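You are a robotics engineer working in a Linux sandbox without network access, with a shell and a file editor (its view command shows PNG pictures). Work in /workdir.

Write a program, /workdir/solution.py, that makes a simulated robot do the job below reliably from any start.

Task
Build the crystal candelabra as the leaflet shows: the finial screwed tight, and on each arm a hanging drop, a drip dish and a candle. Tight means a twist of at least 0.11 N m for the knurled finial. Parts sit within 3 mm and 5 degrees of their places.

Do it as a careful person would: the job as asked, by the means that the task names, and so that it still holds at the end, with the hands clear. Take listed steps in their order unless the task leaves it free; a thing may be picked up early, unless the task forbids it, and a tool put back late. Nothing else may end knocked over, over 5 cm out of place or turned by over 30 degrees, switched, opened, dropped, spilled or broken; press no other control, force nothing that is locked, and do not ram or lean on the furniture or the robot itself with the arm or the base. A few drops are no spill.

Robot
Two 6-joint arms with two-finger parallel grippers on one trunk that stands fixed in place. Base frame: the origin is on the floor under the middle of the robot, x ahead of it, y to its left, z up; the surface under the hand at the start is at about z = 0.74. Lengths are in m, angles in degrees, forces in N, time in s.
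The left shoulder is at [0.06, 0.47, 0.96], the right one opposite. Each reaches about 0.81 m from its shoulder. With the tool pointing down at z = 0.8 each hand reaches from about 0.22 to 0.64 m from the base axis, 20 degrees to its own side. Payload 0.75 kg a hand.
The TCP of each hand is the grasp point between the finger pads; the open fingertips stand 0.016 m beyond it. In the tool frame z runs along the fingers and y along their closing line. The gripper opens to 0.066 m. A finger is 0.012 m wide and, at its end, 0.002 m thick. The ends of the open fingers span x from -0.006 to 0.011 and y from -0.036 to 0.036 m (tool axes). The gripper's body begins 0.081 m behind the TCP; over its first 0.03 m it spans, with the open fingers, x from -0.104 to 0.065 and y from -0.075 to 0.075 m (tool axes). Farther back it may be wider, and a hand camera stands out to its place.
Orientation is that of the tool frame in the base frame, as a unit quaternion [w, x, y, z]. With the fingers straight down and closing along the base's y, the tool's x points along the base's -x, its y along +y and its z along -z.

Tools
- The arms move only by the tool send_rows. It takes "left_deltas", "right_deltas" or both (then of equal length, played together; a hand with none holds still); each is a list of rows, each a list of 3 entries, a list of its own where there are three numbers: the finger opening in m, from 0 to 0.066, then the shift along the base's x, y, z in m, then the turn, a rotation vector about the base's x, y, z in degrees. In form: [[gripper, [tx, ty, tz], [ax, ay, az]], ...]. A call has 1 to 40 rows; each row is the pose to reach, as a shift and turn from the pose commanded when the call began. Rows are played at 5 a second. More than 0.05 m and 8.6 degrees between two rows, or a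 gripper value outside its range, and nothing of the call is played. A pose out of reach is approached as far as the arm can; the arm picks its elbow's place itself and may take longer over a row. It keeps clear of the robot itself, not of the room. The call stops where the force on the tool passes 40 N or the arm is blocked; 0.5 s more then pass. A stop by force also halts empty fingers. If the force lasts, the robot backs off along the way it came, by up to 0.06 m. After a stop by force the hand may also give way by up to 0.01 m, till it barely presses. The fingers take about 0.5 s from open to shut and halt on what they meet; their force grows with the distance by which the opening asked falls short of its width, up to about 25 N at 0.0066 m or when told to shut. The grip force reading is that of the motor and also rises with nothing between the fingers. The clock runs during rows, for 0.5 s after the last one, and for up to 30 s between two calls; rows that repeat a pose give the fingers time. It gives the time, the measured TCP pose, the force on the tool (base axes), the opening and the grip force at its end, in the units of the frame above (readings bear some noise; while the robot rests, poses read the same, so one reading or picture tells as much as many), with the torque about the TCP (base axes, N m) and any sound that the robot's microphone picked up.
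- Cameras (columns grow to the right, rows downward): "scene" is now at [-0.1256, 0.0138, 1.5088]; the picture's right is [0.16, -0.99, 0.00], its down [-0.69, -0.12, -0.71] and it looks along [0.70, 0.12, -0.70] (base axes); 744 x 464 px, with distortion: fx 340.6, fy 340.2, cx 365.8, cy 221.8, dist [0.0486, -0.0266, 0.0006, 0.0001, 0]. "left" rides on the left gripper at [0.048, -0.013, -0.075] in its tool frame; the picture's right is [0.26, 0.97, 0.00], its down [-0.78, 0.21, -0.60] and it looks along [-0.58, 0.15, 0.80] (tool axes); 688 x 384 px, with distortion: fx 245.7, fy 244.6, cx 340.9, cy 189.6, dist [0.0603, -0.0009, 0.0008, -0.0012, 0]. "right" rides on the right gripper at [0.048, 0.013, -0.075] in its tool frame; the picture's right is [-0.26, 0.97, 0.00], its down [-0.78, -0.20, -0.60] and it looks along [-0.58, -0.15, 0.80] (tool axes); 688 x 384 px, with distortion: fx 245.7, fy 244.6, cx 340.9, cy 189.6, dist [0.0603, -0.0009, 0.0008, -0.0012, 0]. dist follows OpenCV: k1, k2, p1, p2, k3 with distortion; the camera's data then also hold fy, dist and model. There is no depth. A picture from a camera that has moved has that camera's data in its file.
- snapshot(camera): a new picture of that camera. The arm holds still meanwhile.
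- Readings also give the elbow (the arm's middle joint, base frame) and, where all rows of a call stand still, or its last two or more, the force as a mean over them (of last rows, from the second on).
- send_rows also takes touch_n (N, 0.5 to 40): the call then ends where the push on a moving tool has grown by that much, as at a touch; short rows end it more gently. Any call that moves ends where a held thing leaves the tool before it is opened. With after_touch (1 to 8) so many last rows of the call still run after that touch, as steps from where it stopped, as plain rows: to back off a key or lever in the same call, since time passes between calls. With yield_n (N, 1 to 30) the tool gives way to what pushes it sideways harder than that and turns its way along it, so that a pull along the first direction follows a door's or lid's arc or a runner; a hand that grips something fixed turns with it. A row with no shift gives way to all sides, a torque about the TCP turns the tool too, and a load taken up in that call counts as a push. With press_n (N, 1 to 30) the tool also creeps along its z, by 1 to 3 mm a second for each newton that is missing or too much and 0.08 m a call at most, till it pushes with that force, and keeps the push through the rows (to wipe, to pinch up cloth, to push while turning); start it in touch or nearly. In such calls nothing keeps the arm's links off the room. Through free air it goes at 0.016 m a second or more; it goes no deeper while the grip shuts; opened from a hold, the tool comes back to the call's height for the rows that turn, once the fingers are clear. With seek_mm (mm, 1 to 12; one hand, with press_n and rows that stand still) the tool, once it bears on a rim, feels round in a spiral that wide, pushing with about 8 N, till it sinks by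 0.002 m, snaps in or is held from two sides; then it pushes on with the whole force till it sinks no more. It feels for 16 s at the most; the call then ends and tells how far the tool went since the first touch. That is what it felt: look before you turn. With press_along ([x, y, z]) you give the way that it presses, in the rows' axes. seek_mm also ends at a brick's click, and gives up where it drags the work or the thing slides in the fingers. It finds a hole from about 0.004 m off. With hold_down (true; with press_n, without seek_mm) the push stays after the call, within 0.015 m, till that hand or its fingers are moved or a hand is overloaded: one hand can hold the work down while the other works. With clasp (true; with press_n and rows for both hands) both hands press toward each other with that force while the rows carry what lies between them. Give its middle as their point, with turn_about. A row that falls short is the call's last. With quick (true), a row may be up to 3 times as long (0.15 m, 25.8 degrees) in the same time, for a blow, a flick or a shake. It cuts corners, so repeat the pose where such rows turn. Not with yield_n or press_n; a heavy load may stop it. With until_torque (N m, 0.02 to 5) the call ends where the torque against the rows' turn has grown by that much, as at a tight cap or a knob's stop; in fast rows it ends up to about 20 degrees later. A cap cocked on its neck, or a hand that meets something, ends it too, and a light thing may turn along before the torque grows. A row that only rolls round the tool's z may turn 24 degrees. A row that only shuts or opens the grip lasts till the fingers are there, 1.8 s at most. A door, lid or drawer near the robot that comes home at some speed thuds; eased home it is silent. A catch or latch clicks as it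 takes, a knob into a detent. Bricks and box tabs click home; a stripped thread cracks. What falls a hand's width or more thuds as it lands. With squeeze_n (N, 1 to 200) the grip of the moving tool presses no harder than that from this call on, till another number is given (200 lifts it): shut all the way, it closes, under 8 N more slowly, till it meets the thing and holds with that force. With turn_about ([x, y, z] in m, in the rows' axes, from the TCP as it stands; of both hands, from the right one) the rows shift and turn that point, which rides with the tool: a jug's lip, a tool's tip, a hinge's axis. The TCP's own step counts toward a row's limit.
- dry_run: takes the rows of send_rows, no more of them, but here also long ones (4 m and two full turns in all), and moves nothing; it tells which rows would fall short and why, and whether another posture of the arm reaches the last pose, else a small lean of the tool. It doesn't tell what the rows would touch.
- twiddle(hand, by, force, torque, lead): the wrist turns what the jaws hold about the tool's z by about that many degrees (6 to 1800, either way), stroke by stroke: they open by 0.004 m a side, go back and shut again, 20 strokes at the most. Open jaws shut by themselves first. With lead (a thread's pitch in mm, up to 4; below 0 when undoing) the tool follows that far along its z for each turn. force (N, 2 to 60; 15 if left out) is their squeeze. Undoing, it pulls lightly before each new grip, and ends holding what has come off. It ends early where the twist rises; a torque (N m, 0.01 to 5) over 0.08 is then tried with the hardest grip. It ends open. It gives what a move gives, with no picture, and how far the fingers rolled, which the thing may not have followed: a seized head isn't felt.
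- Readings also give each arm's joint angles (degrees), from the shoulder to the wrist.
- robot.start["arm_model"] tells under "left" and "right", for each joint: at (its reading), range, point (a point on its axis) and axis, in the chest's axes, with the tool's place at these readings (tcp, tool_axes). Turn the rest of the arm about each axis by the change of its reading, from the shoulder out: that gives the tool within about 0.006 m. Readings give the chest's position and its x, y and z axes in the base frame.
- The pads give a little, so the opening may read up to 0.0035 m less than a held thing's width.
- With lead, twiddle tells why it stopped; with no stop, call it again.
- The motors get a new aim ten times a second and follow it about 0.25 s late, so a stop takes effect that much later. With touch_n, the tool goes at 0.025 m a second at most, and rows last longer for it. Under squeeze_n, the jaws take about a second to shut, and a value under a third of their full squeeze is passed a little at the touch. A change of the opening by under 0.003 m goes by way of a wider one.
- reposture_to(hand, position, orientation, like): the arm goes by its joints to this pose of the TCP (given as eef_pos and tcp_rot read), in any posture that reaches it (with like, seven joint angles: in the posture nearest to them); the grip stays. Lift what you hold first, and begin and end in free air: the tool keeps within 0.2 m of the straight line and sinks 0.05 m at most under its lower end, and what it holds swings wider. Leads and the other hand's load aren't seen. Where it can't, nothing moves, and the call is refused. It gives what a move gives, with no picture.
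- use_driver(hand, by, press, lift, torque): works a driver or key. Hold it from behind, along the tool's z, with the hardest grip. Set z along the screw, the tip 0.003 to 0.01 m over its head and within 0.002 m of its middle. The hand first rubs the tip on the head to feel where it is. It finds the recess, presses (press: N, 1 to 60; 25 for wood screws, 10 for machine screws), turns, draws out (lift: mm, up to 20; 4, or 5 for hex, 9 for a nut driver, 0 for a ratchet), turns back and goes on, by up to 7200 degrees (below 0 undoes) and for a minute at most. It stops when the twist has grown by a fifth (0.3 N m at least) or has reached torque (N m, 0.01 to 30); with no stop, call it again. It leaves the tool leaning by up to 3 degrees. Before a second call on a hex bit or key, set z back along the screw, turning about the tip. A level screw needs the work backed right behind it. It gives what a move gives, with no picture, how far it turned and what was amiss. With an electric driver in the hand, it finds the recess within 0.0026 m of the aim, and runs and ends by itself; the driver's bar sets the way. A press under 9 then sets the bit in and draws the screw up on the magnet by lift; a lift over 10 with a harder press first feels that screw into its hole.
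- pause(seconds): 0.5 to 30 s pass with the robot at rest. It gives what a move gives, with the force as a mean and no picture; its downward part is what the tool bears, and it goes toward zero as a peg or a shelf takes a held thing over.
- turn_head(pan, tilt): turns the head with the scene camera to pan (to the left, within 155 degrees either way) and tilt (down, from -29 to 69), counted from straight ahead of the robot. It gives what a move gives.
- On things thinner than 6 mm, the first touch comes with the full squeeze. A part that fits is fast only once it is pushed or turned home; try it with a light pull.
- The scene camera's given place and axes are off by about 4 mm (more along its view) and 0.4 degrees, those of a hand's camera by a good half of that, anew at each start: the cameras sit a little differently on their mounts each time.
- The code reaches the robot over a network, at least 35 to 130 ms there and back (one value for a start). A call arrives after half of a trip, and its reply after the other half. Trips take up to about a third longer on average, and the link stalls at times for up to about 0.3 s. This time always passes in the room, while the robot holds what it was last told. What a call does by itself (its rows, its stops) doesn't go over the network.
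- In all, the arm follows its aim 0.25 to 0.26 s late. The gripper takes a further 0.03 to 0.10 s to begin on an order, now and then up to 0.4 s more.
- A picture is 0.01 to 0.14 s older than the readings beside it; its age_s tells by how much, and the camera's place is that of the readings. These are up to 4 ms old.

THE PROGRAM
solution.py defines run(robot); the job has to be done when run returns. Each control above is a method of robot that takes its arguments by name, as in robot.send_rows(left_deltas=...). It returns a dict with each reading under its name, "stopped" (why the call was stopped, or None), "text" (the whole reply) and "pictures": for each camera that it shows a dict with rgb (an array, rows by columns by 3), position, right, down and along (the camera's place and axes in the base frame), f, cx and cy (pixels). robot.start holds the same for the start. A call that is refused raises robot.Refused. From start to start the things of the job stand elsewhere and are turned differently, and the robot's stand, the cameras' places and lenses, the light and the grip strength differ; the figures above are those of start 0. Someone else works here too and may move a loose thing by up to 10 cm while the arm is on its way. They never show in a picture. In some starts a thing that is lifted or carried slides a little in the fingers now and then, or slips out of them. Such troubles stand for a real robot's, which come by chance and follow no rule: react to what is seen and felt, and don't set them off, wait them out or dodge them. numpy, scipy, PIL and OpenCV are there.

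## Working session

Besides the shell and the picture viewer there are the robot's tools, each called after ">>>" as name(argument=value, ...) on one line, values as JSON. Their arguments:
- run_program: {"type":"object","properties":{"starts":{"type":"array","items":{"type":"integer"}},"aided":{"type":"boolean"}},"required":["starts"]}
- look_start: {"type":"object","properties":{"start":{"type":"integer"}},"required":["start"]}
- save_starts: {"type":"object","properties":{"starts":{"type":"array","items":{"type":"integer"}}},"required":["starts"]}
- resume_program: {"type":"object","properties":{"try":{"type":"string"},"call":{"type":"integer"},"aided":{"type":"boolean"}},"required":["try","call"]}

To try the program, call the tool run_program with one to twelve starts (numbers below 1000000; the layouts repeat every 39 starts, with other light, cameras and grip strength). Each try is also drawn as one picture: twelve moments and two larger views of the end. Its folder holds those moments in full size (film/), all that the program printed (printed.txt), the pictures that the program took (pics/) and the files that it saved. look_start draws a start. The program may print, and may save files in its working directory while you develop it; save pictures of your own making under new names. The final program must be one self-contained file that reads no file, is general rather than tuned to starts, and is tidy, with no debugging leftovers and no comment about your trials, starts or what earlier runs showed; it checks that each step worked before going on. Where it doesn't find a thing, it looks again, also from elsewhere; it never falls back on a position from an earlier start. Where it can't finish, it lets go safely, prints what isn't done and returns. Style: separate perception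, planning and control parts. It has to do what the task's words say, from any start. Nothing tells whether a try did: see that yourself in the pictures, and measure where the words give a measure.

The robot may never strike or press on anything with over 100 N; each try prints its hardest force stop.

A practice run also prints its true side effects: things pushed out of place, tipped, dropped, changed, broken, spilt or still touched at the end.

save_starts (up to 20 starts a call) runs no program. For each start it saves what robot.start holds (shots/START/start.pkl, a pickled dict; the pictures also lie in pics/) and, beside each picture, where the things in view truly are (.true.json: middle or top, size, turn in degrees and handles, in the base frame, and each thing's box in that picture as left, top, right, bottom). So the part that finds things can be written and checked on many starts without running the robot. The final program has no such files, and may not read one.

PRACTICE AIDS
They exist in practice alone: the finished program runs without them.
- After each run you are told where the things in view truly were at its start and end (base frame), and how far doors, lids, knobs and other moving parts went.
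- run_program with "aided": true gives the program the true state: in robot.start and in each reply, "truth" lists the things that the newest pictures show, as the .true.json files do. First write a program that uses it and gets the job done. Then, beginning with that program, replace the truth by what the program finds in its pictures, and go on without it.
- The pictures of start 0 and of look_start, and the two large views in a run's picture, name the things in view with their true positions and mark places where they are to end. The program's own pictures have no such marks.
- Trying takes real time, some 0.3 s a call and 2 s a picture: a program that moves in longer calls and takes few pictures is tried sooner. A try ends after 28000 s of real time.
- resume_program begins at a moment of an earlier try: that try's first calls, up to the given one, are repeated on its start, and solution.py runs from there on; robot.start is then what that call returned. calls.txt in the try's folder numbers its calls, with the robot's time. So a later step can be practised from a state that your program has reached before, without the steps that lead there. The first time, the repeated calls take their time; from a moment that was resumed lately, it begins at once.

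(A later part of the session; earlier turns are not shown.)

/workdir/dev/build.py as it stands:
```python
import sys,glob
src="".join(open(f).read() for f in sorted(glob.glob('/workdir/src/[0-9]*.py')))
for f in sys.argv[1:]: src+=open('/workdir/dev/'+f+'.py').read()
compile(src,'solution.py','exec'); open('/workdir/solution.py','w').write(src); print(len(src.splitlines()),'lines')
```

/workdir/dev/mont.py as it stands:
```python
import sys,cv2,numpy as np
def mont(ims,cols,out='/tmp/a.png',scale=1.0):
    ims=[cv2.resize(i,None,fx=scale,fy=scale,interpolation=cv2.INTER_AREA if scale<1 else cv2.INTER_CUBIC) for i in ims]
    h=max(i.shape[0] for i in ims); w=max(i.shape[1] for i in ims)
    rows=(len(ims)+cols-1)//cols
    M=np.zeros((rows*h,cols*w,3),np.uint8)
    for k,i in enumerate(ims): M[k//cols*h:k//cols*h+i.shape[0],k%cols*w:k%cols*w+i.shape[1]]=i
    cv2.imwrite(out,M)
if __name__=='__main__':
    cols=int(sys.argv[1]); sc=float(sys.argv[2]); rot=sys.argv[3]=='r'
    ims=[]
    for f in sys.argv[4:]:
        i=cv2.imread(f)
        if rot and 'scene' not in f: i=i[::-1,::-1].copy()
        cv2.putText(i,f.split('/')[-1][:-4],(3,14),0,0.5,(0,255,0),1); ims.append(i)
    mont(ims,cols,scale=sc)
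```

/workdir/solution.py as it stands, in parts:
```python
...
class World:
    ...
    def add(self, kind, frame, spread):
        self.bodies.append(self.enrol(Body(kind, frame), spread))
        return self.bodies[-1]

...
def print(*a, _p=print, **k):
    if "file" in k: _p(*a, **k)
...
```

```bash
cd /workdir; cat src/70_skills.py
```

```text
# ======================================================================================================================
# Skills: looking, taking, passing on and putting
# ======================================================================================================================

LOOSE = spread_of([3, 3, 1], [2, 2, 4])  # how far a loose thing may have shifted unnoticed
SLIP = [2.5, 0.3, 2.5], [0.7, 6, 3]  # and a held thing in the fingers
HEADROOM = 0.13  # the height of parts that have not been found yet
RELIEF = 6.5  # N of the stand's weight that a hand takes while it slides it
TORQUE = 0.17  # N m, for a finial that needs 0.11
HOVER = 0.004  # the gap from which a part starts to feel for its opening
STRIDES = {COLUMN: 0.12, ARM: 0.007, DROP: 0.012, DISH: 0.03, CANDLE: 0.011}  # how far a part goes in between two looks
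PUSHES = {COLUMN: 3, ARM: 3, DROP: 0.5, DISH: 2.5, CANDLE: 7}  # N, to seat it


def parked(side):
    outward = -handedness(side)
    return joints_for(side, pose((0.26, 0.48 * outward, 1.1), about(Z, 10 * outward) @ about(Y, 170)))[0]


def spiral(way, radii):
    """Offsets that circle round a direction at these radii, nine to a turn."""
    return np.asarray(radii)[:, None] * turns_about(2, 40 * np.arange(len(radii)))[:, :, 0] @ aligning(Z, way).T


class Skills:
    """Each skill looks, plans and moves, checks its result, and raises a Setback if that is not as it should be."""

    def __init__(self, robot):
        self.rig = Rig(robot)
        self.world, self.hands, self.room = self.rig.world, self.rig.hands, Room()
        self.planner = Planner(self.world, self.room)
        self.lost_at = []

    def other(self, hand):
        return self.hands[self.planner.other(hand.limb).side]

    def load(self, hand):
        return self.planner.held_by(hand.limb)

    # Moving

    def go(self, hand, joints, opening=None):
        """Goes to a posture on a free way; the empty fingers may change their opening meanwhile."""
        path = self.planner.route(hand.limb, joints, max(hand.limb.opening, opening or 0))
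        if path is None:
            raise Setback(f"the {hand.side} arm finds no free way")
        hand.opening = hand.opening if opening is None else opening
        hand.follow(path)

    def park(self, hand):
        if np.abs(hand.limb.joints - parked(hand.side)).max() > 4:
            self.go(hand, parked(hand.side))

    def go_first(self, moves):
        """Makes the first of the moves, each (hand, tool frame, opening), that has a free way; returns its index."""
        for index, (hand, tool, opening) in enumerate(moves):
            if self.load(self.other(hand)) is None:
                self.park(self.other(hand))
            joints = hand.limb.joints_for(tool)[0]
            if self.planner.route(hand.limb, joints, max(hand.limb.opening, opening or 0)) is not None:
                self.go(hand, joints, opening)
                return index
        raise Setback("no arm finds a free way there")

    def back_off(self, hand, tool):
        """A short straight retreat, as far as the arm gets."""
        try:
            hand.slide(tool, 0.014, free=False)
        except Setback:
            hand.rest()

    # Looking

    def look(self, hand, *loose):
        """A picture from the hand's camera; held things and the named loose ones may have shifted."""
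        slacks = {body: LOOSE for body in loose}
        slacks.update({body: self.world.slip(body, body.parent, *SLIP) for body in self.world.bodies
                       if isinstance(body.parent, Limb)})
        self.last_picture = self.rig.picture(hand.side)
        return self.world.observe(self.last_picture, slacks)

    def overview(self):
        for hand in self.hands.values():
            self.park(hand)
        picture = self.rig.picture("scene")
        self.world.observe(picture)
        return picture

    def inspect(self, point, distance, count, sights, *loose):
        """Pictures of a point from directions that are not among the earlier sights."""
        pictures = []
        for hand in sorted(self.hands.values(), key=lambda hand: length(shoulder(hand.side) - point)):
            while len(pictures) < count and self.load(hand) is None:
                self.park(self.other(hand))
                joints = self.planner.viewpoint(hand.limb, point, distance, sights)
                if joints is None or self.planner.route(hand.limb, joints, WIDE_OPEN) is None:
                    break
                self.go(hand, joints, WIDE_OPEN)
                self.look(hand, *loose)
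                pictures.append(self.last_picture)
                sights.append(unit(point - self.world.cameras[hand.side].frame[:3, 3]))
        return pictures

    def wake(self):
        """Lifts the arms out of the head camera's view, and finds the boards and the stand."""
        for side, hand in self.hands.items():
            self.world.observe_fingers(Picture(side, self.rig.robot.start["pictures"][side], self.world.postures()))
        for side, hand in self.hands.items():
            hand.follow([np.clip(hand.limb.joints - [0, 25, 0, 0, 0, 0], JOINT_LOW, JOINT_HIGH)], free=False)
            hand.jump(parked(side))
            self.room.cover(hand.limb.spheres(hand.limb.joints, WIDE_OPEN)[0])
        self.rig.call("turn_head", pan=7, tilt=45)
        picture = self.rig.picture("scene")
        view = self.world.view(picture)
        boards = find_boards(view)
        if not boards:
            raise Setback("the two boards are not to be seen")
        for kind, frame in boards:
            self.world.add(kind, frame, spread_of([8, 8, 0.3], [0.1, 0.1, 2]))
        stand = self.world.add(STAND, find_stand(view), spread_of([8, 8, 0.3], [0.1, 0.1, 5]))
        stand.local = stand.local @ pose(turn=about(Z, socket_turn([view], stand)[0]))
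        self.world.observe(picture)
        self.cover()
        return picture

    def cover(self):
        for body in self.world.bodies:
            self.room.cover(apply(body.frame, body.kind.mesh.vertices * ((2.5, 2.5, 1) if body.kind is STAND else 1)))

    def survey(self):
        """Pictures that cover the boards and the table beside them."""
        pictures = []
        for board, outward in zip(self.world.all(ARM_BOARD) + self.world.all(CANDLE_BOARD), (Y, -Y)):
            middle, sights = board.frame[:3, 3] + 0.03 * Z, []
            for offset in (0.1 * outward - 0.05 * X, 0.1 * outward + 0.07 * X, 0.05 * X - 0.04 * outward, -0.07 * X):
                pictures += self.inspect(middle + offset, 0.31, 1, sights)
        return pictures

    def hunt(self, pictures):
        """Looks for missing parts: where they were lost, then all over, then wherever their colour shows."""
        missing = lambda: any(self.world.missing(kind) for kind in PARTS)
        self.room.floor, visited = TABLE + HEADROOM, []
        try:
            pictures = pictures or [self.overview()]
            for point in self.lost_at:
                pictures += self.inspect(np.r_[point[:2], TABLE + 0.03], 0.28, 3, [])
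            if self.lost_at:
                Search(self.world, pictures).run(0.62)
            if missing():
                pictures += self.survey()
            for enough in (0.62, 0.6, 0.58, 0.56, 0.53, 0.5):
                search = Search(self.world, pictures[:1] + pictures[1:][-14:])
                search.run(enough)
                if not missing():
                    break
                spots = [spot for spot in search.unexplained() if sum(length(spot - old) < 0.05 for old in visited) < 2]
                if spots:
                    visited.append(min(spots, key=lambda spot: sum(length(spot - old) < 0.05 for old in visited)))
                    pictures += self.inspect(np.r_[visited[-1][:2], TABLE + 0.03], 0.24, 3, [])
        finally:
            self.room.floor, self.lost_at = TABLE, []
            self.cover()

    def lose(self, body, why):
        self.forget(body)
        raise Setback(f"the {body.kind.name} {why}")

    def forget(self, body):
        """A part is gone from its place; the stand is kept, as it is never far."""
        if body.kind is not STAND:
            self.lost_at.append(body.middle)
            self.world.remove(body)

    # Taking

    def close_in(self, hand, body, choice):
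        """From the standoff, brings the fingers round the body as it is seen from there, and shuts them."""
        relative = inverse(body.frame) @ choice.tool
        try:
            for back, tolerance in ((0.022, 0.003), (0, 0.0012)):
                if body not in self.look(hand, body) and body.misses and body.parent is None:
                    self.lose(body, "is no longer where it was")
                if length((body.frame @ relative - choice.tool)[:3, 3]) > 0.012 or abs(choice.tool[2, 2] - (body.frame @ relative)[2, 2]) > 0.15:
                    raise Setback(f"the {body.kind.name} does not lie as expected")
                hand.slide(backed(body.frame @ relative, back), 0.012)
                hand.settle(backed(body.frame @ relative, back), tolerance)
            hand.grip(0)
            if not -0.006 < hand.limb.opening - choice.grasp.width < 0.003:
                raise Setback(f"the fingers missed the {body.kind.name}")
        except Setback:
            if body in self.world.bodies:
                self.planner.failures.append((body.kind, choice.tool))
            self.let_go(hand, choice.grasp.opening)
            raise
        hand.grasp, hand.width, hand.troubles = choice.grasp, hand.limb.opening, 0

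    def let_go(self, hand, opening):
        hand.rest()
        hand.grip(opening)
        self.back_off(hand, backed(hand.limb.frame, 0.05))

    def take(self, bodies, seats):
        """Picks up one of the loose parts, in a way that suits one of the seats."""
        options = self.planner.best_picks(bodies, seats)[:8]
        choice, body = options[self.go_first([(self.hands[choice.limb.side], backed(choice.tool, STANDOFF), choice.grasp.opening)
                                              for choice, _ in options])]
        hand = self.hands[choice.limb.side]
        self.close_in(hand, body, choice)
        self.world.grip(hand.limb, body, choice.grasp)
        hand.slide(shifted(hand.limb.frame, LIFT * Z), free=False)
        self.check_load(hand)
        return hand

    def check_load(self, hand):
        """Makes sure that the hand still holds its part, and sees how; returns whether the part was made out."""
        body = self.load(hand)
        seen = hand.limb.opening > min(0.004, hand.width - 0.002) and body in self.look(hand)
        if hand.limb.opening < 0.004:
            self.lose(body, "has left the fingers")
        return seen

    def pass_on(self, giver, choice, tool):
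        """Holds the part out at this tool frame, and lets the other hand take it."""
        taker, body = self.other(giver), self.load(giver)
        relative = inverse(tool @ body.local) @ choice.tool
        self.go_first([(giver, tool, None)])
        self.check_load(giver)
        choice.tool = body.frame @ relative
        self.go_first([(taker, backed(choice.tool, STANDOFF), choice.grasp.opening)])
        self.close_in(taker, body, choice)
        self.world.grip(taker.limb, body, choice.grasp)
        self.let_go(giver, min(giver.width + 0.018, WIDE_OPEN))
        self.check_load(taker)
        self.park(giver)

    # Putting

    def set_down(self, hand, shun):
        """Puts the held part on a free spot."""
        body = self.load(hand)
        tools = self.planner.resting_places(hand.limb, body, shun)
        tool = tools[self.go_first([(hand, shifted(tool, 0.04 * Z), None) for tool in tools])]
        hand.slide(tool)
        self.release(hand, body, None)
        self.look(hand, body)

    def release(self, hand, body, parent):
        self.world.attach(body, parent)
        self.world.loosen(body, spread_of(1, 1.5))
        self.let_go(hand, min(hand.width + 0.018, WIDE_OPEN))

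    def put(self, hand, choices):
        """Brings the held part onto the first of the seats that has a free way, and lets go of it."""
        body = self.load(hand)
        placings = [Placing(body, choice) for choice in choices]
        placing = placings[self.go_first([(hand, placing.tool(short_of(body.kind, WAITING)), None) for placing in placings])]
        try:
            self.watch(hand, placing)
            self.enter(hand, placing)
            if body.kind is FINIAL:
                self.screw(hand, body, placing.seat, self.start_thread(hand, body, placing.seat))
            else:
                self.insert(hand, placing)
        except Setback:
            placing.seat.penalty += 0.5
            if self.load(hand) is not None:
                self.withdraw(hand, placing)
            raise
        self.release(hand, body, placing.seat.base)
        self.confirm(hand, body, placing.seat)

    def watch(self, hand, placing):
        """A look at the held part and its seat; returns whether the part was made out."""
        seen = self.check_load(hand)
        if placing.seat.base.root.misses > 1:
            raise Setback("the stand is no longer where it was")
        return seen

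    def withdraw(self, hand, placing):
        """Takes the held part back along its way in."""
        kind = placing.body.kind
        if kind is DROP:
            self.back_off(hand, shifted(hand.limb.frame, (WAYS_IN[kind][0, 2] - placing.offset[2]) * Z))
        self.back_off(hand, shifted(hand.limb.frame, -placing.way * max(placing.depth + WAITING, 0)))

    def enter(self, hand, placing):
        """Sets the part's leading end on its opening with a light push, and circles until it has slipped in."""
        kind, drift = placing.body.kind, np.zeros(3)
        for attempt in range(5):
            if attempt:
                hand.slide(shifted(hand.limb.frame, -placing.way * (placing.depth + HOVER)), free=False)
            hand.slide(placing.tool(short_of(kind, HOVER)), free=not attempt)
            self.watch(hand, placing)
            if length(placing.aside) > 0.002:
                hand.slide(placing.tool(short_of(kind, HOVER)))
            descent = [placing.tool(short_of(kind, gap)) for gap in np.linspace(HOVER, 0, 4)[1:]]
            radii = np.r_[0, np.linspace(0.6, 2.8 + 0.4 * attempt, 31), 1.5, 0] * MM
            tools = descent + list(shifted(descent[-1], spiral(placing.way, radii) - drift))
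            hand.press(tools, placing.tip, np.outer(np.r_[0, 0, 0, np.linspace(1.5, 2.5, 32), 3, 3.5], placing.way))
            self.watch(hand, placing)
            if placing.depth > 0.0016 and length(placing.aside) < 0.003:
                return
            drift = np.clip(drift + 0.6 * placing.aside, -0.003, 0.003)
        raise Setback(f"the {kind.name} does not find its opening")

    def insert(self, hand, placing):
        """Works the part in stride by stride, circling a little so that it does not jam, and pushes it onto its seat."""
        kind, stalls = placing.body.kind, 0
        full = length(np.subtract(*WAYS_IN[kind]))
        while placing.depth < full - 0.002:
            start = placing.depth
            goal = full if full - start < 1.3 * STRIDES[kind] else start + STRIDES[kind]
            depths = np.linspace(start, goal, 10 + int((goal - start) / 0.006) + 9 * stalls)
            tools = np.array([placing.tool(short_of(kind, -depth)) for depth in depths])
            radii = (1.2 + 0.6 * stalls) * MM * np.minimum(np.arange(len(depths))[::-1] / 2, 1)
            forces = np.linspace(1.5, PUSHES[kind] if goal == full else 2, len(depths)) + stalls
            hand.press(shifted(tools, spiral(placing.way, radii)), placing.tip, np.outer(forces, placing.way))
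            self.watch(hand, placing)
            stalls += placing.depth < start + 0.3 * (goal - start)
            if stalls > 2 or length(placing.aside) > 0.005:
                raise Setback(f"the {kind.name} sticks on its way in")
        if kind is DROP:
            tools = [placing.tool(share * WAYS_IN[kind][1]) for share in np.linspace(1, 0, 7)]
            hand.press(tools, placing.tip, np.outer(np.linspace(0, 1, 7) ** 3, -Z))

    def start_thread(self, hand, body, seat):
        """Turns the finial on the rod back and then forward by one stroke, so that its thread takes."""
        half = self.planner.roll_range(hand.limb, [body, seat.base] + self.world.all(COLUMN))
        hand.roll(-half - handedness(hand.side) * hand.limb.joints[5])
        hand.roll(2 * half)
        self.world.attach(body, seat.base)
        body.local = seat.local @ pose((THREAD - PITCH * half / 180) * Z)
        hand.rest()
        hand.grip(0.045)
        return half

    def screw(self, hand, body, seat, half):
        """Runs the finial down with a light grip, stroke by stroke, and tightens it with a hard one."""
        grasp, down = FINIAL.grasps[0], False
        for _ in range(int(THREAD / PITCH * 1.6 * 180 / half) + 4):
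            joints = hand.limb.joints_for(body.frame @ grasp.frame)[0]
            hand.follow([np.r_[joints[:5], -half * handedness(hand.side)]])
            hand.settle(pose(apply(body.frame, grasp.frame[:3, 3]), aligning(hand.limb.frame[:3, 2], -body.frame[:3, 2])
                             @ hand.limb.frame[:3, :3]), 0.0012, 0.007 * Z, Z)
            hand.grip(0, squeeze_n=200 if down else 7)
            start = hand.limb.joints[5]
            stopped = hand.roll(min(2 * half, 78), 2, until_torque=TORQUE) if down else hand.roll(2 * half, until_torque=0.07)
            height = (inverse(seat.frame) @ body.frame)[2, 3] - PITCH * abs(hand.limb.joints[5] - start) / 360
            body.local = seat.local @ pose(max(height, 0) * Z)
            hand.rest()
            hand.grip(0.045, squeeze_n=200)
            if down and stopped:
                return
            down = stopped is not None or height < -PITCH
        raise Setback("the finial does not get tight")

    def confirm(self, hand, body, seat):
        """Looks whether the part sits where it belongs; if so the seat is filled."""
        if body not in self.look(hand, body) or not self.seated(body, seat):
            self.inspect(body.middle, 0.2, 2, [], body)
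        if not self.seated(body, seat):
            self.world.attach(body, None)
            raise Setback(f"the {body.kind.name} does not sit right")
        seat.part = body

    @staticmethod
    def seated(body, seat):
        return (not body.misses and length((body.frame - seat.frame)[:3, 3]) < 0.003
                and angle_between(body.frame[:3, 2], seat.frame[:3, 2]) < 5)

    def slide_stand(self, stand, goal):
        """Draws the stand over the table by its stem."""
        options = self.planner.stand_holds(stand, goal)[:8]
        choice = options[self.go_first([(self.hands[choice.limb.side], backed(choice.tool, STANDOFF), choice.grasp.opening)
                                        for choice in options])]
        hand = self.hands[choice.limb.side]
        self.close_in(hand, stand, choice)
        held, pull = hand.limb.frame, 0.5 * DRAG
        stem = apply(inverse(held), apply(stand.frame @ choice.grasp.frame, PAD))
        try:
            for _ in range(16):
                here = apply(hand.limb.frame, stem)
                rest = (goal[:3, 3] - here) * [1, 1, 0]
                step = unit(rest) * min(length(rest), 0.02)
                if length(rest) < 0.007 or pull > 1.4 * DRAG or hand.limb.opening < hand.width - 0.004:
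                    break
                if hand.haul(shifted(held, (here + step - apply(held, stem)) * [1, 1, 0]), pull * unit(rest) + RELIEF * Z):
                    break
                pull += 5 * np.clip(0.8 - (apply(hand.limb.frame, stem) - here) @ step / (step @ step), -0.6, 1)
        finally:
            hand.rest()
            stand.local = pose(np.r_[apply(hand.limb.frame, stem)[:2], stand.local[2, 3]], stand.local[:3, :3])
            self.world.loosen(stand, spread_of([6, 6, 0.01], [0.01, 0.01, 10]))
            self.let_go(hand, choice.grasp.opening)
            self.find_turn(stand, self.overview())

    def find_turn(self, stand, picture):
        view = self.world.view(picture)
        arms = [body for body in self.world.all(ARM) if body.parent is stand]
        stand.local = stand.local @ pose(turn=about(Z, arms_turn(view, stand, arms) if arms else socket_turn([view], stand)[0]))
        self.world.loosen(stand, spread_of([2, 2, 0.01], [0.01, 0.01, 4]))
        self.world.observe(picture)
        self.cover()

    def find_stand_again(self, stand):
        """The stand has been moved: finds it roughly so that the arms can get clear, and then well."""
        for picture in (lambda: self.rig.picture("scene"), self.overview):
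            picture = picture()
            view = self.world.view(picture, [body for body in self.world.bodies if body.root is stand])
            stand.local = pose(find_stand(view)[:3, 3], stand.local[:3, :3])
            self.world.loosen(stand, spread_of([8, 8, 0.01], [0.01, 0.01, 1]))
            self.find_turn(stand, picture)
```

```bash
cd /workdir; python dev/build.py tail x3; python - <<'E'
import ast,builtins,sys
src=open('/workdir/solution.py').read()
t=ast.parse(src)
names=set(dir(builtins))
for n in ast.walk(t):
    if isinstance(n,(ast.FunctionDef,ast.ClassDef)): names.add(n.name)
    elif isinstance(n,ast.Name) and isinstance(n.ctx,ast.Store): names.add(n.id)
    elif isinstance(n,ast.arg): names.add(n.arg)
    elif isinstance(n,ast.alias): names.add((n.asname or n.name).split('.')[0])
    elif isinstance(n,ast.ExceptHandler) and n.name: names.add(n.name)
print({n.id for n in ast.walk(t) if isinstance(n,ast.Name) and n.id not in names})
attrs={n.attr for n in ast.walk(t) if isinstance(n,ast.Attribute) and isinstance(n.ctx,ast.Store)}|names
print(sorted({n.attr for n in ast.walk(t) if isinstance(n,ast.Attribute) and n.attr not in attrs and not (isinstance(n.value,ast.Name) and n.value.id in('np','cv2','ndimage','itertools','Rotation'))}))
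E
cat dev/replay.py; ls runs | tail -20; df -h /workdir | tail -1
```

```text
2591 lines
{'HOOK'}
['Pickler', 'T', 'Unpickler', '__module__', 'append', 'argmax', 'argmin', 'as_matrix', 'as_quat', 'as_rotvec', 'astype', 'cholesky', 'copy', 'default_rng', 'dirichlet', 'dump', 'eigvalsh', 'flush', 'format_exc', 'get', 'inv', 'isupper', 'items', 'makedirs', 'ndim', 'norm', 'normal', 'pop', 'process_time', 'ravel', 'reshape', 'shape', 'snapshot', 'solve', 'sort', 'splitlines', 'stdout', 'stop', 'svd', 'tolist', 'uniform', 'update', 'write']
"""python dev/replay.py RUN FROM(checkpoint or 0) TO [picture call numbers] : replays recorded replies offline"""
import sys,os; sys.path.insert(0,'/workdir/dev')
OFFLINE=True
from lib import load_calls,call_picture,mont,NAMES
import glob
for _f in sorted(glob.glob('/workdir/src/[0-9]*.py'))+['/workdir/dev/tail.py']: exec(compile(open(_f).read(),_f,'exec'))
class Done(BaseException): pass
class Fake:
    class Refused(Exception): pass
    def __init__(s,d,count,stop):
        s.C=load_calls(d); s.base=s.C[0][1].get('count',0); s.start=s.C[0][2]; s.count=count; s.stop=stop; s.last=s.start; s.truth={}
    def __getattr__(s,n):
        def f(**k):
            while True:
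                s.count+=1
                if s.count>s.stop or s.count-s.base>=len(s.C): raise Done()
                name,args,o=s.C[s.count-s.base]
                if name==n: break
                if name=='snapshot': s.count-=1; return s.last
                if n=='snapshot': s.last=o; s.job.skills.world.set_postures({x:posture_reading(o,x) for x in SIDES})
            if n=='snapshot':
                c=args['camera']; o=dict(o); o['pictures']={k['camera']:call_picture(None,0,c,o['pictures'][c])}
            else: s.last=o
            return o
        return f
def overlay(view,bodies,scale=2):
    im=cv2.resize(view.picture.rgb[...,::-1],None,fx=scale,fy=scale,interpolation=cv2.INTER_CUBIC)
    for b in bodies:
        if view.may_show(b.kind.mesh,b.frame):
            for u in view.outline(b.kind.mesh,b.frame,b,300).pixels: cv2.circle(im,tuple(int(a) for a in ((u+0.5)*scale-0.5)*4),int(2*scale),(0,0,255) if b.misses else (0,160,0),-1,cv2.LINE_AA,2)
    im=im[::-1,::-1].copy() if view.picture.camera!='scene' else im
    cv2.putText(im,str(REC.count),(5,40),0,1.4,(255,0,0),3); return im
IMS=[]; WANT=[]
def HOOK(w,p):
    if REC.count in WANT or WANT==[0]: IMS.append(overlay(w.view(p),w.bodies))
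def load(d,name):
    global REC
    REC=Fake(d,int(str(name).lstrip('s')),10**6)
    REC.job=_U(open(f'/workdir/runs/{d}/ck/{name}.pkl','rb')).load(); return REC.job
def replay(d,start,stop,x=None):
    global REC
    REC=Fake(d,start,stop)
    try:
        if x:
            exec(open(f'/workdir/dev/{x}.py').read().replace('REC = Rec(robot)','pass').replace('job = Job(REC);','job = REC.job = Job(REC);'),globals()); run(REC); return REC.job
        if start: REC.job=job=_U(open(f'/workdir/runs/{d}/ck/{start}.pkl','rb')).load()
        else: REC.job=job=Job(REC); job.prepare()
        steps(job)
    except Done: pass
    return REC.job
if __name__=='__main__':
    WANT=[int(a) for a in sys.argv[4:]]
    job=replay(sys.argv[1],int(sys.argv[2]),int(sys.argv[3]))
    if IMS: mont(IMS[-12:],1 if len(IMS)<2 else 2 if len(IMS)<7 else 3,scale=1 if len(IMS)<2 else 0.6 if len(IMS)<7 else 0.42)
015_start4
016_start2
016_start4
017_start0
017_start2
017_start4
018_start0
018_start2
019_start13
019_start19
019_start2
019_start34
020_start11
020_start13
020_start18
020_start19
020_start2
020_start25
020_start26
020_start30
/dev/vda        252G  2.5G   79G   3% /
```

```bash
cd /workdir; cat src/30_pictures.py
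```

```text
# ======================================================================================================================
# Perception: pictures and model edges
# ======================================================================================================================

CELL, PLAN_CORNER, PLAN_SHAPE = 0.003, np.array([0.12, -0.75]), (240, 540)  # the floor plan covers the arms' reach


def ramp(values, low, high):
    return np.clip((values - low) / (high - low), 0, 1).astype(np.float32)


def sample(image, places):
    places = np.asarray(places, np.float32)
    return cv2.remap(image, places[..., 0], places[..., 1], cv2.INTER_LINEAR, borderMode=cv2.BORDER_REPLICATE)


def given_frame(data):
    """The camera frame that comes with a picture."""
    u, _, v = np.linalg.svd(np.array([data["right"], data["down"], data["along"]], float).T)
    return pose(data["position"], u @ v)


class Picture:
    """An undistorted picture, its colour cues, and how the arms stood when it was taken."""

    def __init__(self, camera, data, postures):
        self.camera, self.postures = camera, postures
        self.focal, self.centre = np.array([data["f"], data["fy"]]), np.array([data["cx"], data["cy"]])
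        self.size = np.array(data["rgb"].shape[1::-1])
        matrix = np.array([[data["f"], 0, data["cx"]], [0, data["fy"], data["cy"]], [0, 0, 1]])
        source = cv2.initUndistortRectifyMap(matrix, np.array(data["dist"], float), None, matrix,
                                             tuple(self.size.tolist()), cv2.CV_32FC2)[0]
        self.rgb = cv2.remap(np.ascontiguousarray(data["rgb"]), source, None, cv2.INTER_CUBIC,
                             borderMode=cv2.BORDER_REPLICATE)
        self.valid = ((source > 3) & (source < self.size - 4)).all(-1)
        self.lab = cv2.cvtColor(self.rgb.astype(np.float32) / 255, cv2.COLOR_RGB2Lab) * np.float32([0.6, 1, 1])
        self.cues = self.colour_cues()
        self.slopes = {}

    def colour_cues(self):
        """For some materials, how much each pixel looks like it, from 0 to 1."""
        smooth = cv2.GaussianBlur(self.rgb.astype(np.float32), (0, 0), 0.6)
        red, green, blue = np.moveaxis(np.log(smooth + 6), -1, 0)
        yellow = 2 * green - red - blue
        plain = self.valid & (np.abs(yellow - 0.07) < 0.12) & (smooth[..., 0] > 110) & (smooth[..., 0] < 250)
        yellow -= np.median(yellow[plain]) if plain.mean() > 0.02 else 0.07
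        lit, clipped = ramp(smooth.max(-1), 45, 75), ramp(smooth[..., 0], 246, 254)
        brass = ramp(yellow - 0.07 * clipped, 0.07, 0.2) * lit
        streak = ramp(cv2.morphologyEx(smooth[..., 1], cv2.MORPH_TOPHAT, np.ones((11, 11))), 15, 45) * ramp(red - blue, 0.03, 0.1)
        shine = np.maximum(streak, ramp(smooth[..., 1], 236, 250)) * (0.4 + 0.5 * cv2.dilate(brass, np.ones((9, 9))))
        return {BRASS: np.maximum(brass, shine),
                PINK: ramp(-yellow, 0.1, 0.25) * lit,
                SHADE: ramp(-smooth.max(-1), -130, -70)}

    @cached_property
    def warmth(self):
        """The log of red over blue: high on wood, low on wax and below zero on the boards."""
        smooth = cv2.GaussianBlur(self.rgb.astype(np.float32), (0, 0), 1.0)
        return np.log((smooth[..., 0] + 20) / (smooth[..., 2] + 20))

    def likely(self, material):
        """A cue to search by; wax is told from the wood around it."""
        if material != CREAM:
            return self.cues[material]
        wood = np.percentile(self.warmth[self.valid & (self.lab[..., 0] > 30)], 70)
        return ramp(wood - self.warmth, 0.06, 0.14) * ramp(self.warmth, -0.05, 0.03) * ramp(self.lab[..., 0], 30, 38)

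    def project(self, points):
        return points[..., :2] / np.maximum(points[..., 2:], 1e-3) * self.focal + self.centre

    def shows(self, pixels):
        inside = ((pixels > 0) & (pixels < self.size - 1)).all(-1)
        column, row = np.moveaxis(np.where(inside[..., None], pixels + 0.5, 0).astype(int), -1, 0)
        return inside & self.valid[row, column]

    def slope_map(self, material):
        """Per pixel: the direction of any edge as a double angle, and the slope of the material's cue."""
        if material not in self.slopes:
            slope = lambda image, *way: cv2.Sobel(cv2.GaussianBlur(image, (0, 0), 1.0), -1, *way) / 8
            if material is None:
                gx, gy = slope(self.lab, 1, 0), slope(self.lab, 0, 1)
                xx, xy, yy = (gx * gx).sum(-1), (gx * gy).sum(-1), (gy * gy).sum(-1)
                layers = np.dstack([xx - yy, 2 * xy]) / (xx + yy + 2)[..., None]
            else:
                layers = 5 * np.dstack([slope(self.cues[material], 1, 0), slope(self.cues[material], 0, 1)])
            self.slopes[material] = cv2.GaussianBlur(layers * self.valid[..., None], (0, 0), 1.3)
        return self.slopes[material]


@dataclass
class Outline:
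    """Points on the edges that a model shows to a camera."""
    points: np.ndarray  # in the model's frame
    pixels: np.ndarray
    normals: np.ndarray  # in the picture, pointing away from the nearer face
    rim: np.ndarray  # true on the silhouette, false on creases
    material: np.ndarray

    def __len__(self):
        return len(self.points)

    def __getitem__(self, which):
        return Outline(*(values[which] for values in vars(self).values()))


class View:
    """A picture with its camera's frame and the things that stand in the way in it."""

    def __init__(self, picture, frame, solids=(), balls=np.zeros((0, 4))):
        self.picture, self.frame, self.to_camera = picture, frame, inverse(frame)
        self.screens = {key: self.facets(mesh, place) for key, mesh, place in solids if self.may_show(mesh, place)}
        self.balls = np.c_[apply(self.to_camera, balls[:, :3]), balls[:, 3]]

    def pixels(self, points):
        return self.picture.project(apply(self.to_camera, points))

    def on_level(self, pixels, height):
        """Where the rays through pixels meet a level plane."""
        rays = np.insert((pixels - self.picture.centre) / self.picture.focal, 2, 1, axis=-1) @ self.frame[:3, :3].T
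        return self.frame[:3, 3] + rays * (height - self.frame[2, 3]) / np.minimum(rays[..., 2:], -1e-3)

    def from_above(self, image, height):
        """An image of this view, laid onto the cells of the floor plan at a height."""
        plane = self.to_camera[:3] @ np.c_[[CELL, 0, 0, 0], [0, CELL, 0, 0], [*PLAN_CORNER, height, 1]]
        matrix = (np.r_[np.c_[np.diag(self.picture.focal), self.picture.centre], [Z]] @ plane)[:, [1, 0, 2]]
        return cv2.warpPerspective(image, matrix, PLAN_SHAPE[::-1], flags=cv2.WARP_INVERSE_MAP | cv2.INTER_LINEAR)

    def may_show(self, mesh, place):
        middle = apply(self.to_camera @ place, mesh.middle)
        spread = (self.picture.size / 2 + 10) / self.picture.focal
        return bool((np.abs(middle[:2]) - spread * middle[2] < mesh.radius * np.hypot(1, spread)).all())

    def facets(self, mesh, place):
        """The triangles that face the camera, as rows of (column, row, depth), and their materials."""
        local = self.to_camera @ place
        facing = mesh.normals @ inverse(local)[:3, 3] > mesh.offsets
        vertices = apply(local, mesh.vertices)
        facing &= (vertices[mesh.faces, 2] > 0.004).all(1)
        return np.c_[self.picture.project(vertices), vertices[:, 2]][mesh.faces[facing]], mesh.material[facing]

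    def hidden(self, pixels, depths, own, key):
        """Which points lie behind the model's own triangles, other things or the robot."""
        facets = np.concatenate([own] + [screen[0] for other, screen in self.screens.items() if other is not key])
        low, high = facets[..., :2].min(1), facets[..., :2].max(1)
        near = (high > pixels.min(0)).all(1) & (low < pixels.max(0)).all(1) & (facets[..., 2].min(1) < depths.max())
        facets, low, high = facets[near], low[near], high[near]
        column, row = pixels.T[..., None]
        i, j = np.nonzero((column > low[:, 0]) & (column < high[:, 0]) & (row > low[:, 1]) & (row < high[:, 1]))
        spokes = facets[j, :, :2] - pixels[i, None]
        shares = spokes[:, [1, 2, 0], 0] * spokes[:, [2, 0, 1], 1] - spokes[:, [1, 2, 0], 1] * spokes[:, [2, 0, 1], 0]
        shares /= shares.sum(1, keepdims=True) + 1e-12
        covered = np.zeros(len(pixels), bool)
        covered[i[(shares > 0).all(1) & ((shares / facets[j, :, 2]).sum(1) > 1 / (depths[i] - 0.0008))]] = True
        rays = unit(np.insert((pixels - self.picture.centre) / self.picture.focal, 2, 1, axis=1))
        along = rays @ self.balls[:, :3].T
        aside = (self.balls[:, :3] ** 2).sum(1) - along ** 2
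        return covered | ((aside < self.balls[:, 3] ** 2) & (along > 0) & (along < (depths / rays[:, 2])[:, None])).any(1)

    def outline(self, mesh, place, key=None, most=260):
        """Evenly spaced points on the model's visible edges."""
        local = self.to_camera @ place
        facing = mesh.normals @ inverse(local)[:3, 3] > mesh.offsets
        first, second = facing[mesh.beside].T
        vertices = apply(local, mesh.vertices)
        edges = np.flatnonzero(((first != second) | (first & mesh.sharp)) & (vertices[mesh.edges, 2] > 0.03).any(1))
        ends = vertices[mesh.edges[edges]]
        behind = np.maximum(0.03 - ends[..., 2:], 0) / np.maximum(np.abs(ends[:, ::-1, 2:] - ends[..., 2:]), 1e-9)
        ends = ends + behind * (ends[:, ::-1] - ends)
        runs = np.diff(self.picture.project(ends), axis=1)[:, 0]
        marks = np.r_[0, np.cumsum(np.linalg.norm(runs, axis=1))]
        at = np.arange(1, marks[-1], np.clip(marks[-1] / most, 2, 8))
        k = np.searchsorted(marks, at) - 1
        share = (at - marks[k]) / (marks[k + 1] - marks[k])
        weights = np.c_[1 - share, share] / ends[k, :, 2]
        points = (ends[k] * weights[..., None]).sum(1) / weights.sum(1, keepdims=True)
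        pixels, normals = self.picture.project(points), unit(runs[k])[:, ::-1] * [1, -1]
        faces = np.where(first[edges], *mesh.beside[edges].T)[k]
        inward = self.picture.project(0.98 * points + 0.02 * vertices[mesh.faces[faces]].mean(1)) - pixels
        normals *= np.where((inward * normals).sum(1) > 0, -1, 1)[:, None]
        line = Outline(apply(inverse(local), points), pixels, normals, (first != second)[edges][k], mesh.material[faces])
        shown = self.picture.shows(pixels)
        line, depths = line[shown], points[shown, 2]
        if not len(line):
            return line
        beside = line.pixels + 0.3 * line.normals * line.rim[:, None]
        return line[~self.hidden(beside, depths, self.facets(mesh, place)[0], key)]

    def flow(self, points, pivot):
        """How the pixels of points move with a small shift and a small turn about the pivot: (n, 2, 6)."""
        seen = apply(self.to_camera, points)
        rows = self.frame[:3, :2].T - (seen[:, :2] / seen[:, 2:])[..., None] * self.frame[:3, 2]
        rows = rows * (self.picture.focal / seen[:, 2:])[..., None]
        return np.concatenate([rows, np.cross((points - pivot)[:, None], rows)], axis=-1)

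    def edges_near(self, line, reach):
        """For each outline point: how far along its normal the likeliest edge lies, and how clear that edge is."""
        steps = np.arange(-reach - 2, reach + 2.01, 0.5)
        places = line.pixels[:, None] + line.normals[:, None] * steps[:, None]
        sideways = 1.2 * line.normals[:, None, ::-1] * [1, -1]
        colours = sum(sample(self.picture.lab, places + k * sideways) for k in (-1, 0, 1)) / 3
        contrast = np.linalg.norm(colours[:, 6:-2] - colours[:, 2:-6], axis=-1)
        merit = np.minimum(contrast, 16) / 16
        for material in set(line.material) & set(self.picture.cues):
            mine = line.material == material
            cue = sample(self.picture.cues[material], places[mine])
            inner, outer = np.maximum(cue[:, :-8], cue[:, 2:-6]), cue[:, 8:]
            merit[mine] *= 0.3 + 0.7 * inner + np.maximum(inner - outer, 0) * line.rim[mine, None]
        steps = steps[4:-4]
        merit[:, 1:-1] *= (contrast[:, 1:-1] >= contrast[:, 2:]) & (contrast[:, 1:-1] > contrast[:, :-2])
        k = 1 + (merit * np.exp(-(steps / reach) ** 2))[:, 1:-1].argmax(1)
        rows = np.arange(len(line))
        before, peak, after = (contrast[rows, k + d] for d in (-1, 0, 1))
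        offsets = steps[k] + np.clip(0.25 * (before - after) / np.minimum(before - 2 * peak + after, -1e-6), -0.5, 0.5)
        return offsets, ramp(peak, 2, 8) * ramp(merit[rows, k], 0.05, 0.45) * np.where(line.material == GLASS, 0.3, 1)

    def likeness(self, line, pixels):
        """How well the outline matches the picture when its points lie at other pixels; one value for each set."""
        nx, ny = line.normals.T
        score = np.einsum("kni,ni->k", sample(self.picture.slope_map(None), pixels), np.c_[nx * nx - ny * ny, 2 * nx * ny])
        for material in set(line.material[line.rim]) & set(self.picture.cues):
            mine = line.rim & (line.material == material)
            score -= np.einsum("kni,ni->k", sample(self.picture.slope_map(material), pixels[:, mine]), line.normals[mine])
        return score


def best_sample(score, mean, root, rounds=6, count=500):
    """Cross-entropy search for the best vector near mean; root scales unit noise, and far-off vectors cost a little."""
    random = np.random.default_rng(0)
    centre, spread = np.zeros(root.shape[1]), np.eye(root.shape[1]) * 1.3
    for _ in range(rounds):
        noise = centre + random.normal(size=(count, len(centre))) @ spread.T
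        best = noise[np.argsort(0.004 * (noise ** 2).sum(1) - score(mean + noise @ root.T))[:count // 20]]
        centre, spread = best[:count // 60].mean(0), np.linalg.cholesky(0.8 * np.cov(best.T) + 0.12 * spread @ spread.T)
    return mean + root @ centre


@dataclass
class Fit:
    frame: np.ndarray
    step: np.ndarray  # the shift of the model's middle, and the turn about it, from the first guess
    information: np.ndarray
    pull: np.ndarray  # the information vector that belongs to it
    surprise: float  # the step's squared size in units of the spread
    points: int  # visible outline points
    support: float  # their share that lies on an edge in the picture
    colour: float  # their share that has the right colour on its inner side
    doubt: float  # how many pixels wide the search was


def fit_model(kind, guess, spread, views, key=None):
    """Moves a model from the guess, within the spread (a 6 x 6 covariance), onto the edges in the views."""
    mesh, middle = kind.mesh, apply(guess, kind.mesh.middle)
    moved = lambda step: shifted(turned_about(guess, rotation(step[3:]), middle), step[:3])
    lines = [(view, view.outline(mesh, guess, key)) for view in views if view.may_show(mesh, guess)]
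    lines = [(view, line) for view, line in lines if len(line) >= 8]
    if not lines:
        return None
    flows = [view.flow(apply(guess, line.points), middle) for view, line in lines]
    doubt = max(np.sqrt(np.einsum("nai,ij,naj->n", flow, spread, flow).mean()) for flow in flows)
    step, prior = np.zeros(6), np.linalg.inv(spread)
    if doubt > 3:
        def score(steps):
            return sum(view.likeness(line, line.pixels + (steps @ flow.reshape(-1, 6).T).reshape(len(steps), -1, 2))
                       for (view, line), flow in zip(lines, flows)) / sum(len(line) for _, line in lines)
        step = best_sample(score, step, np.linalg.cholesky(spread))
    for turn, reach in enumerate((6, 4, 3, 2.5, 2, 2) if doubt > 1.5 else (3.5, 2.5, 2)):
        frame = moved(step)
        if turn in (0, 2) and doubt > 1.5:
            lines = [(view, view.outline(mesh, frame, key)) for view, _ in lines]
            lines = [(view, line) for view, line in lines if len(line)]
        information, slope, hits, colours = np.zeros((6, 6)), np.zeros(6), [], []
        for view, line in lines:
            points = apply(frame, line.points)
            line.pixels = view.pixels(points)
            coarse = np.clip(0.095 / np.median(apply(view.to_camera, points)[:, 2]), 1, 2)  # near edges show the model's faults
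            offsets, clear = view.edges_near(line, reach * coarse)
            rows = np.einsum("na,nai->ni", line.normals, view.flow(points, middle + step[:3]))
            weights = clear / (1 + (offsets / (0.45 * reach * coarse)) ** 2) ** 2 * min(1.0, 150 / len(line)) / coarse ** 2
            information += rows.T @ (rows * weights[:, None])
            slope += rows.T @ (weights * offsets)
            hits.append(((np.abs(offsets) < 1.2 * coarse) & (clear > 0.25))[line.material != GLASS])
            for material in set(line.material) & {BRASS, PINK}:
                inner = (line.pixels - 1.5 * line.normals)[None, line.material == material]
                colours.append(sample(view.picture.cues[material], inner)[0] > 0.3)
        if kind.round:
            spinless = np.eye(6) - np.outer(*[np.r_[0, 0, 0, frame[:3, 2]]] * 2)
            information, slope = spinless @ information @ spinless, spinless @ slope
        pull = slope + information @ step
        step = np.linalg.solve(information + prior, pull)
    hits = np.concatenate(hits or [[]])
    if len(hits) < 8:
        return None
    return Fit(moved(step), step, information, pull, step @ prior @ step, len(hits), hits.mean(),
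               np.concatenate(colours).mean() if colours else 1.0, doubt)
```

```bash
cd /workdir; cat dev/t4.py | head -60; cat dev/lib.py | head -50; cat dev/ed.py
```

```text
from lib import *
def truth_world(s):
    park=lambda side: joints_for(side,pose((0.26,-handedness(side)*0.48,1.1),about(Z,-handedness(side)*10)@about(Y,170)))[0]
    w=World({k:(park(k),0.066) for k in SIDES}); room=Room()
    for t in all_truth(s):
        if t['name'] in NAMES:
            k,F=truth_frame(t); w.add(k,F,spread_of(1,1)); room.cover(apply(F,k.mesh.vertices))
    for side in SIDES:
        room.cover(w.limbs[side].spheres(w.limbs[side].joints,0.066)[0])
        w.mount_camera(side,pose((0.048,0.013*handedness(side),-0.075),np.array([[-0.26*handedness(side),0.97,0],[-0.78,-0.2*handedness(side),-0.6],[-0.58,-0.15*handedness(side),0.8]]).T))
    S=w.all(STAND)[0]; room.cover(S.frame[:3,3]+0.2*turns_about(2,np.arange(0,360,20))@X)
    return w,room
if __name__=='__main__':
    t0=time.time()
    for k in (STAND,)+PARTS:
        print(k.name,len(k.holds),len(k.grasps),sorted({(round(g.width*1e3),round(angle_between(g.frame[:3,2],-Z))) for g in k.grasps})[:40],'%.1fs'%(time.time()-t0))
    for s in range(39):
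        w,room=truth_world(s); o=[]
        for t in all_truth(s):
            if t['name'] not in NAMES:
                c=np.array(t['centre']); sz=np.array(t['size']); P=c+(np.array(list(itertools.product([-.5,0,.5],repeat=3)))*sz)@about(Z,t['yaw']).T
                P[:,2]=np.maximum(P[:,2],TABLE+0.0001)
                cells=np.clip(np.rint((P[:,:2]-room.CORNER)/room.STEP).astype(int),0,np.array(room.SHAPE)-1)
                d=(room.inside[cells[:,0],cells[:,1]]+np.minimum(0.04+0.5*(P[:,2]-TABLE),0.12)).max()
                if d>0.0: o.append('%s %.2f h%.2f'%(t['name'][:14],d,sz[2]))
        print(s,o)
import glob,sys,pickle,json,time
sys.path.insert(0,'/workdir/dev')
for _f in sorted(glob.glob('/workdir/src/[0-9]*.py')): exec(compile(open(_f).read(),_f,'exec'))
from mont import mont
NAMES={'scroll arm':ARM,'candelabra stand':STAND,'pink glass column':COLUMN,'knurled finial':FINIAL,'pink drip dish':DISH,'cream candle':CANDLE,'crystal drop':DROP,'arm board':ARM_BOARD,'candle board':CANDLE_BOARD}
def all_truth(s):
    T={}
    for c in ['scene','left','right']:
        for t in json.load(open(f'/workdir/shots/{s}/pics/000_{c}.true.json'))['things']: T[(t['name'],tuple(t['centre']))]=t
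    return list(T.values())
def truth_frame(t):
    k=NAMES[t['name']]; R=about(Z,t['yaw']-(30 if k is STAND else 0))
    R=R@(about(Y,t['tilt']) if k is ARM and t['tilt']<8 else about(X,t['tilt']))
    mid={CANDLE:[0,0,0.061],ARM_BOARD:[0,0,.024],CANDLE_BOARD:[0,0,.024]}.get(k,k.mesh.middle)
    return k,pose(np.array(t['centre'])-R@mid,R)
def load_calls(d):
    out=[]; f=open(f'/workdir/runs/{d}/calls.pkl','rb')
    while True:
        try: out.append(pickle.load(f))
        except (EOFError,pickle.UnpicklingError): break
    files=sorted([p for p in glob.glob(f'/workdir/runs/{d}/pics/*.png') if '/000_' not in p],key=lambda p:int(p.split('/')[-1].split('_')[0]))
    snaps=[c for c in out if c[0]=='snapshot']
    for (n,k,o),p in zip(snaps,files[len(files)-len(snaps):] if len(files)>len(snaps)+1 else files):
        assert k['camera'] in p,(p,k); o['pictures'][k['camera']]['file']=p
    return out
def call_picture(d,i,c,data):
    if 'rgb' not in data:
        data=dict(data); data['rgb']=cv2.imread(data['file'])[...,::-1].copy()
    return data
np.set_printoptions(precision=2,suppress=True,linewidth=200)
def edit(f,*pairs):
    f='/workdir/'+f; s=open(f).read()
    for a,b in pairs:
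        if isinstance(a,tuple):
            i=s.index(a[0]); j=s.index(a[1],i) if a[1] else len(s); s=s[:i]+b+s[j:]
        else:
            assert s.count(a)==1,(f,a,s.count(a)); s=s.replace(a,b)
    open(f,'w').write(s)
```

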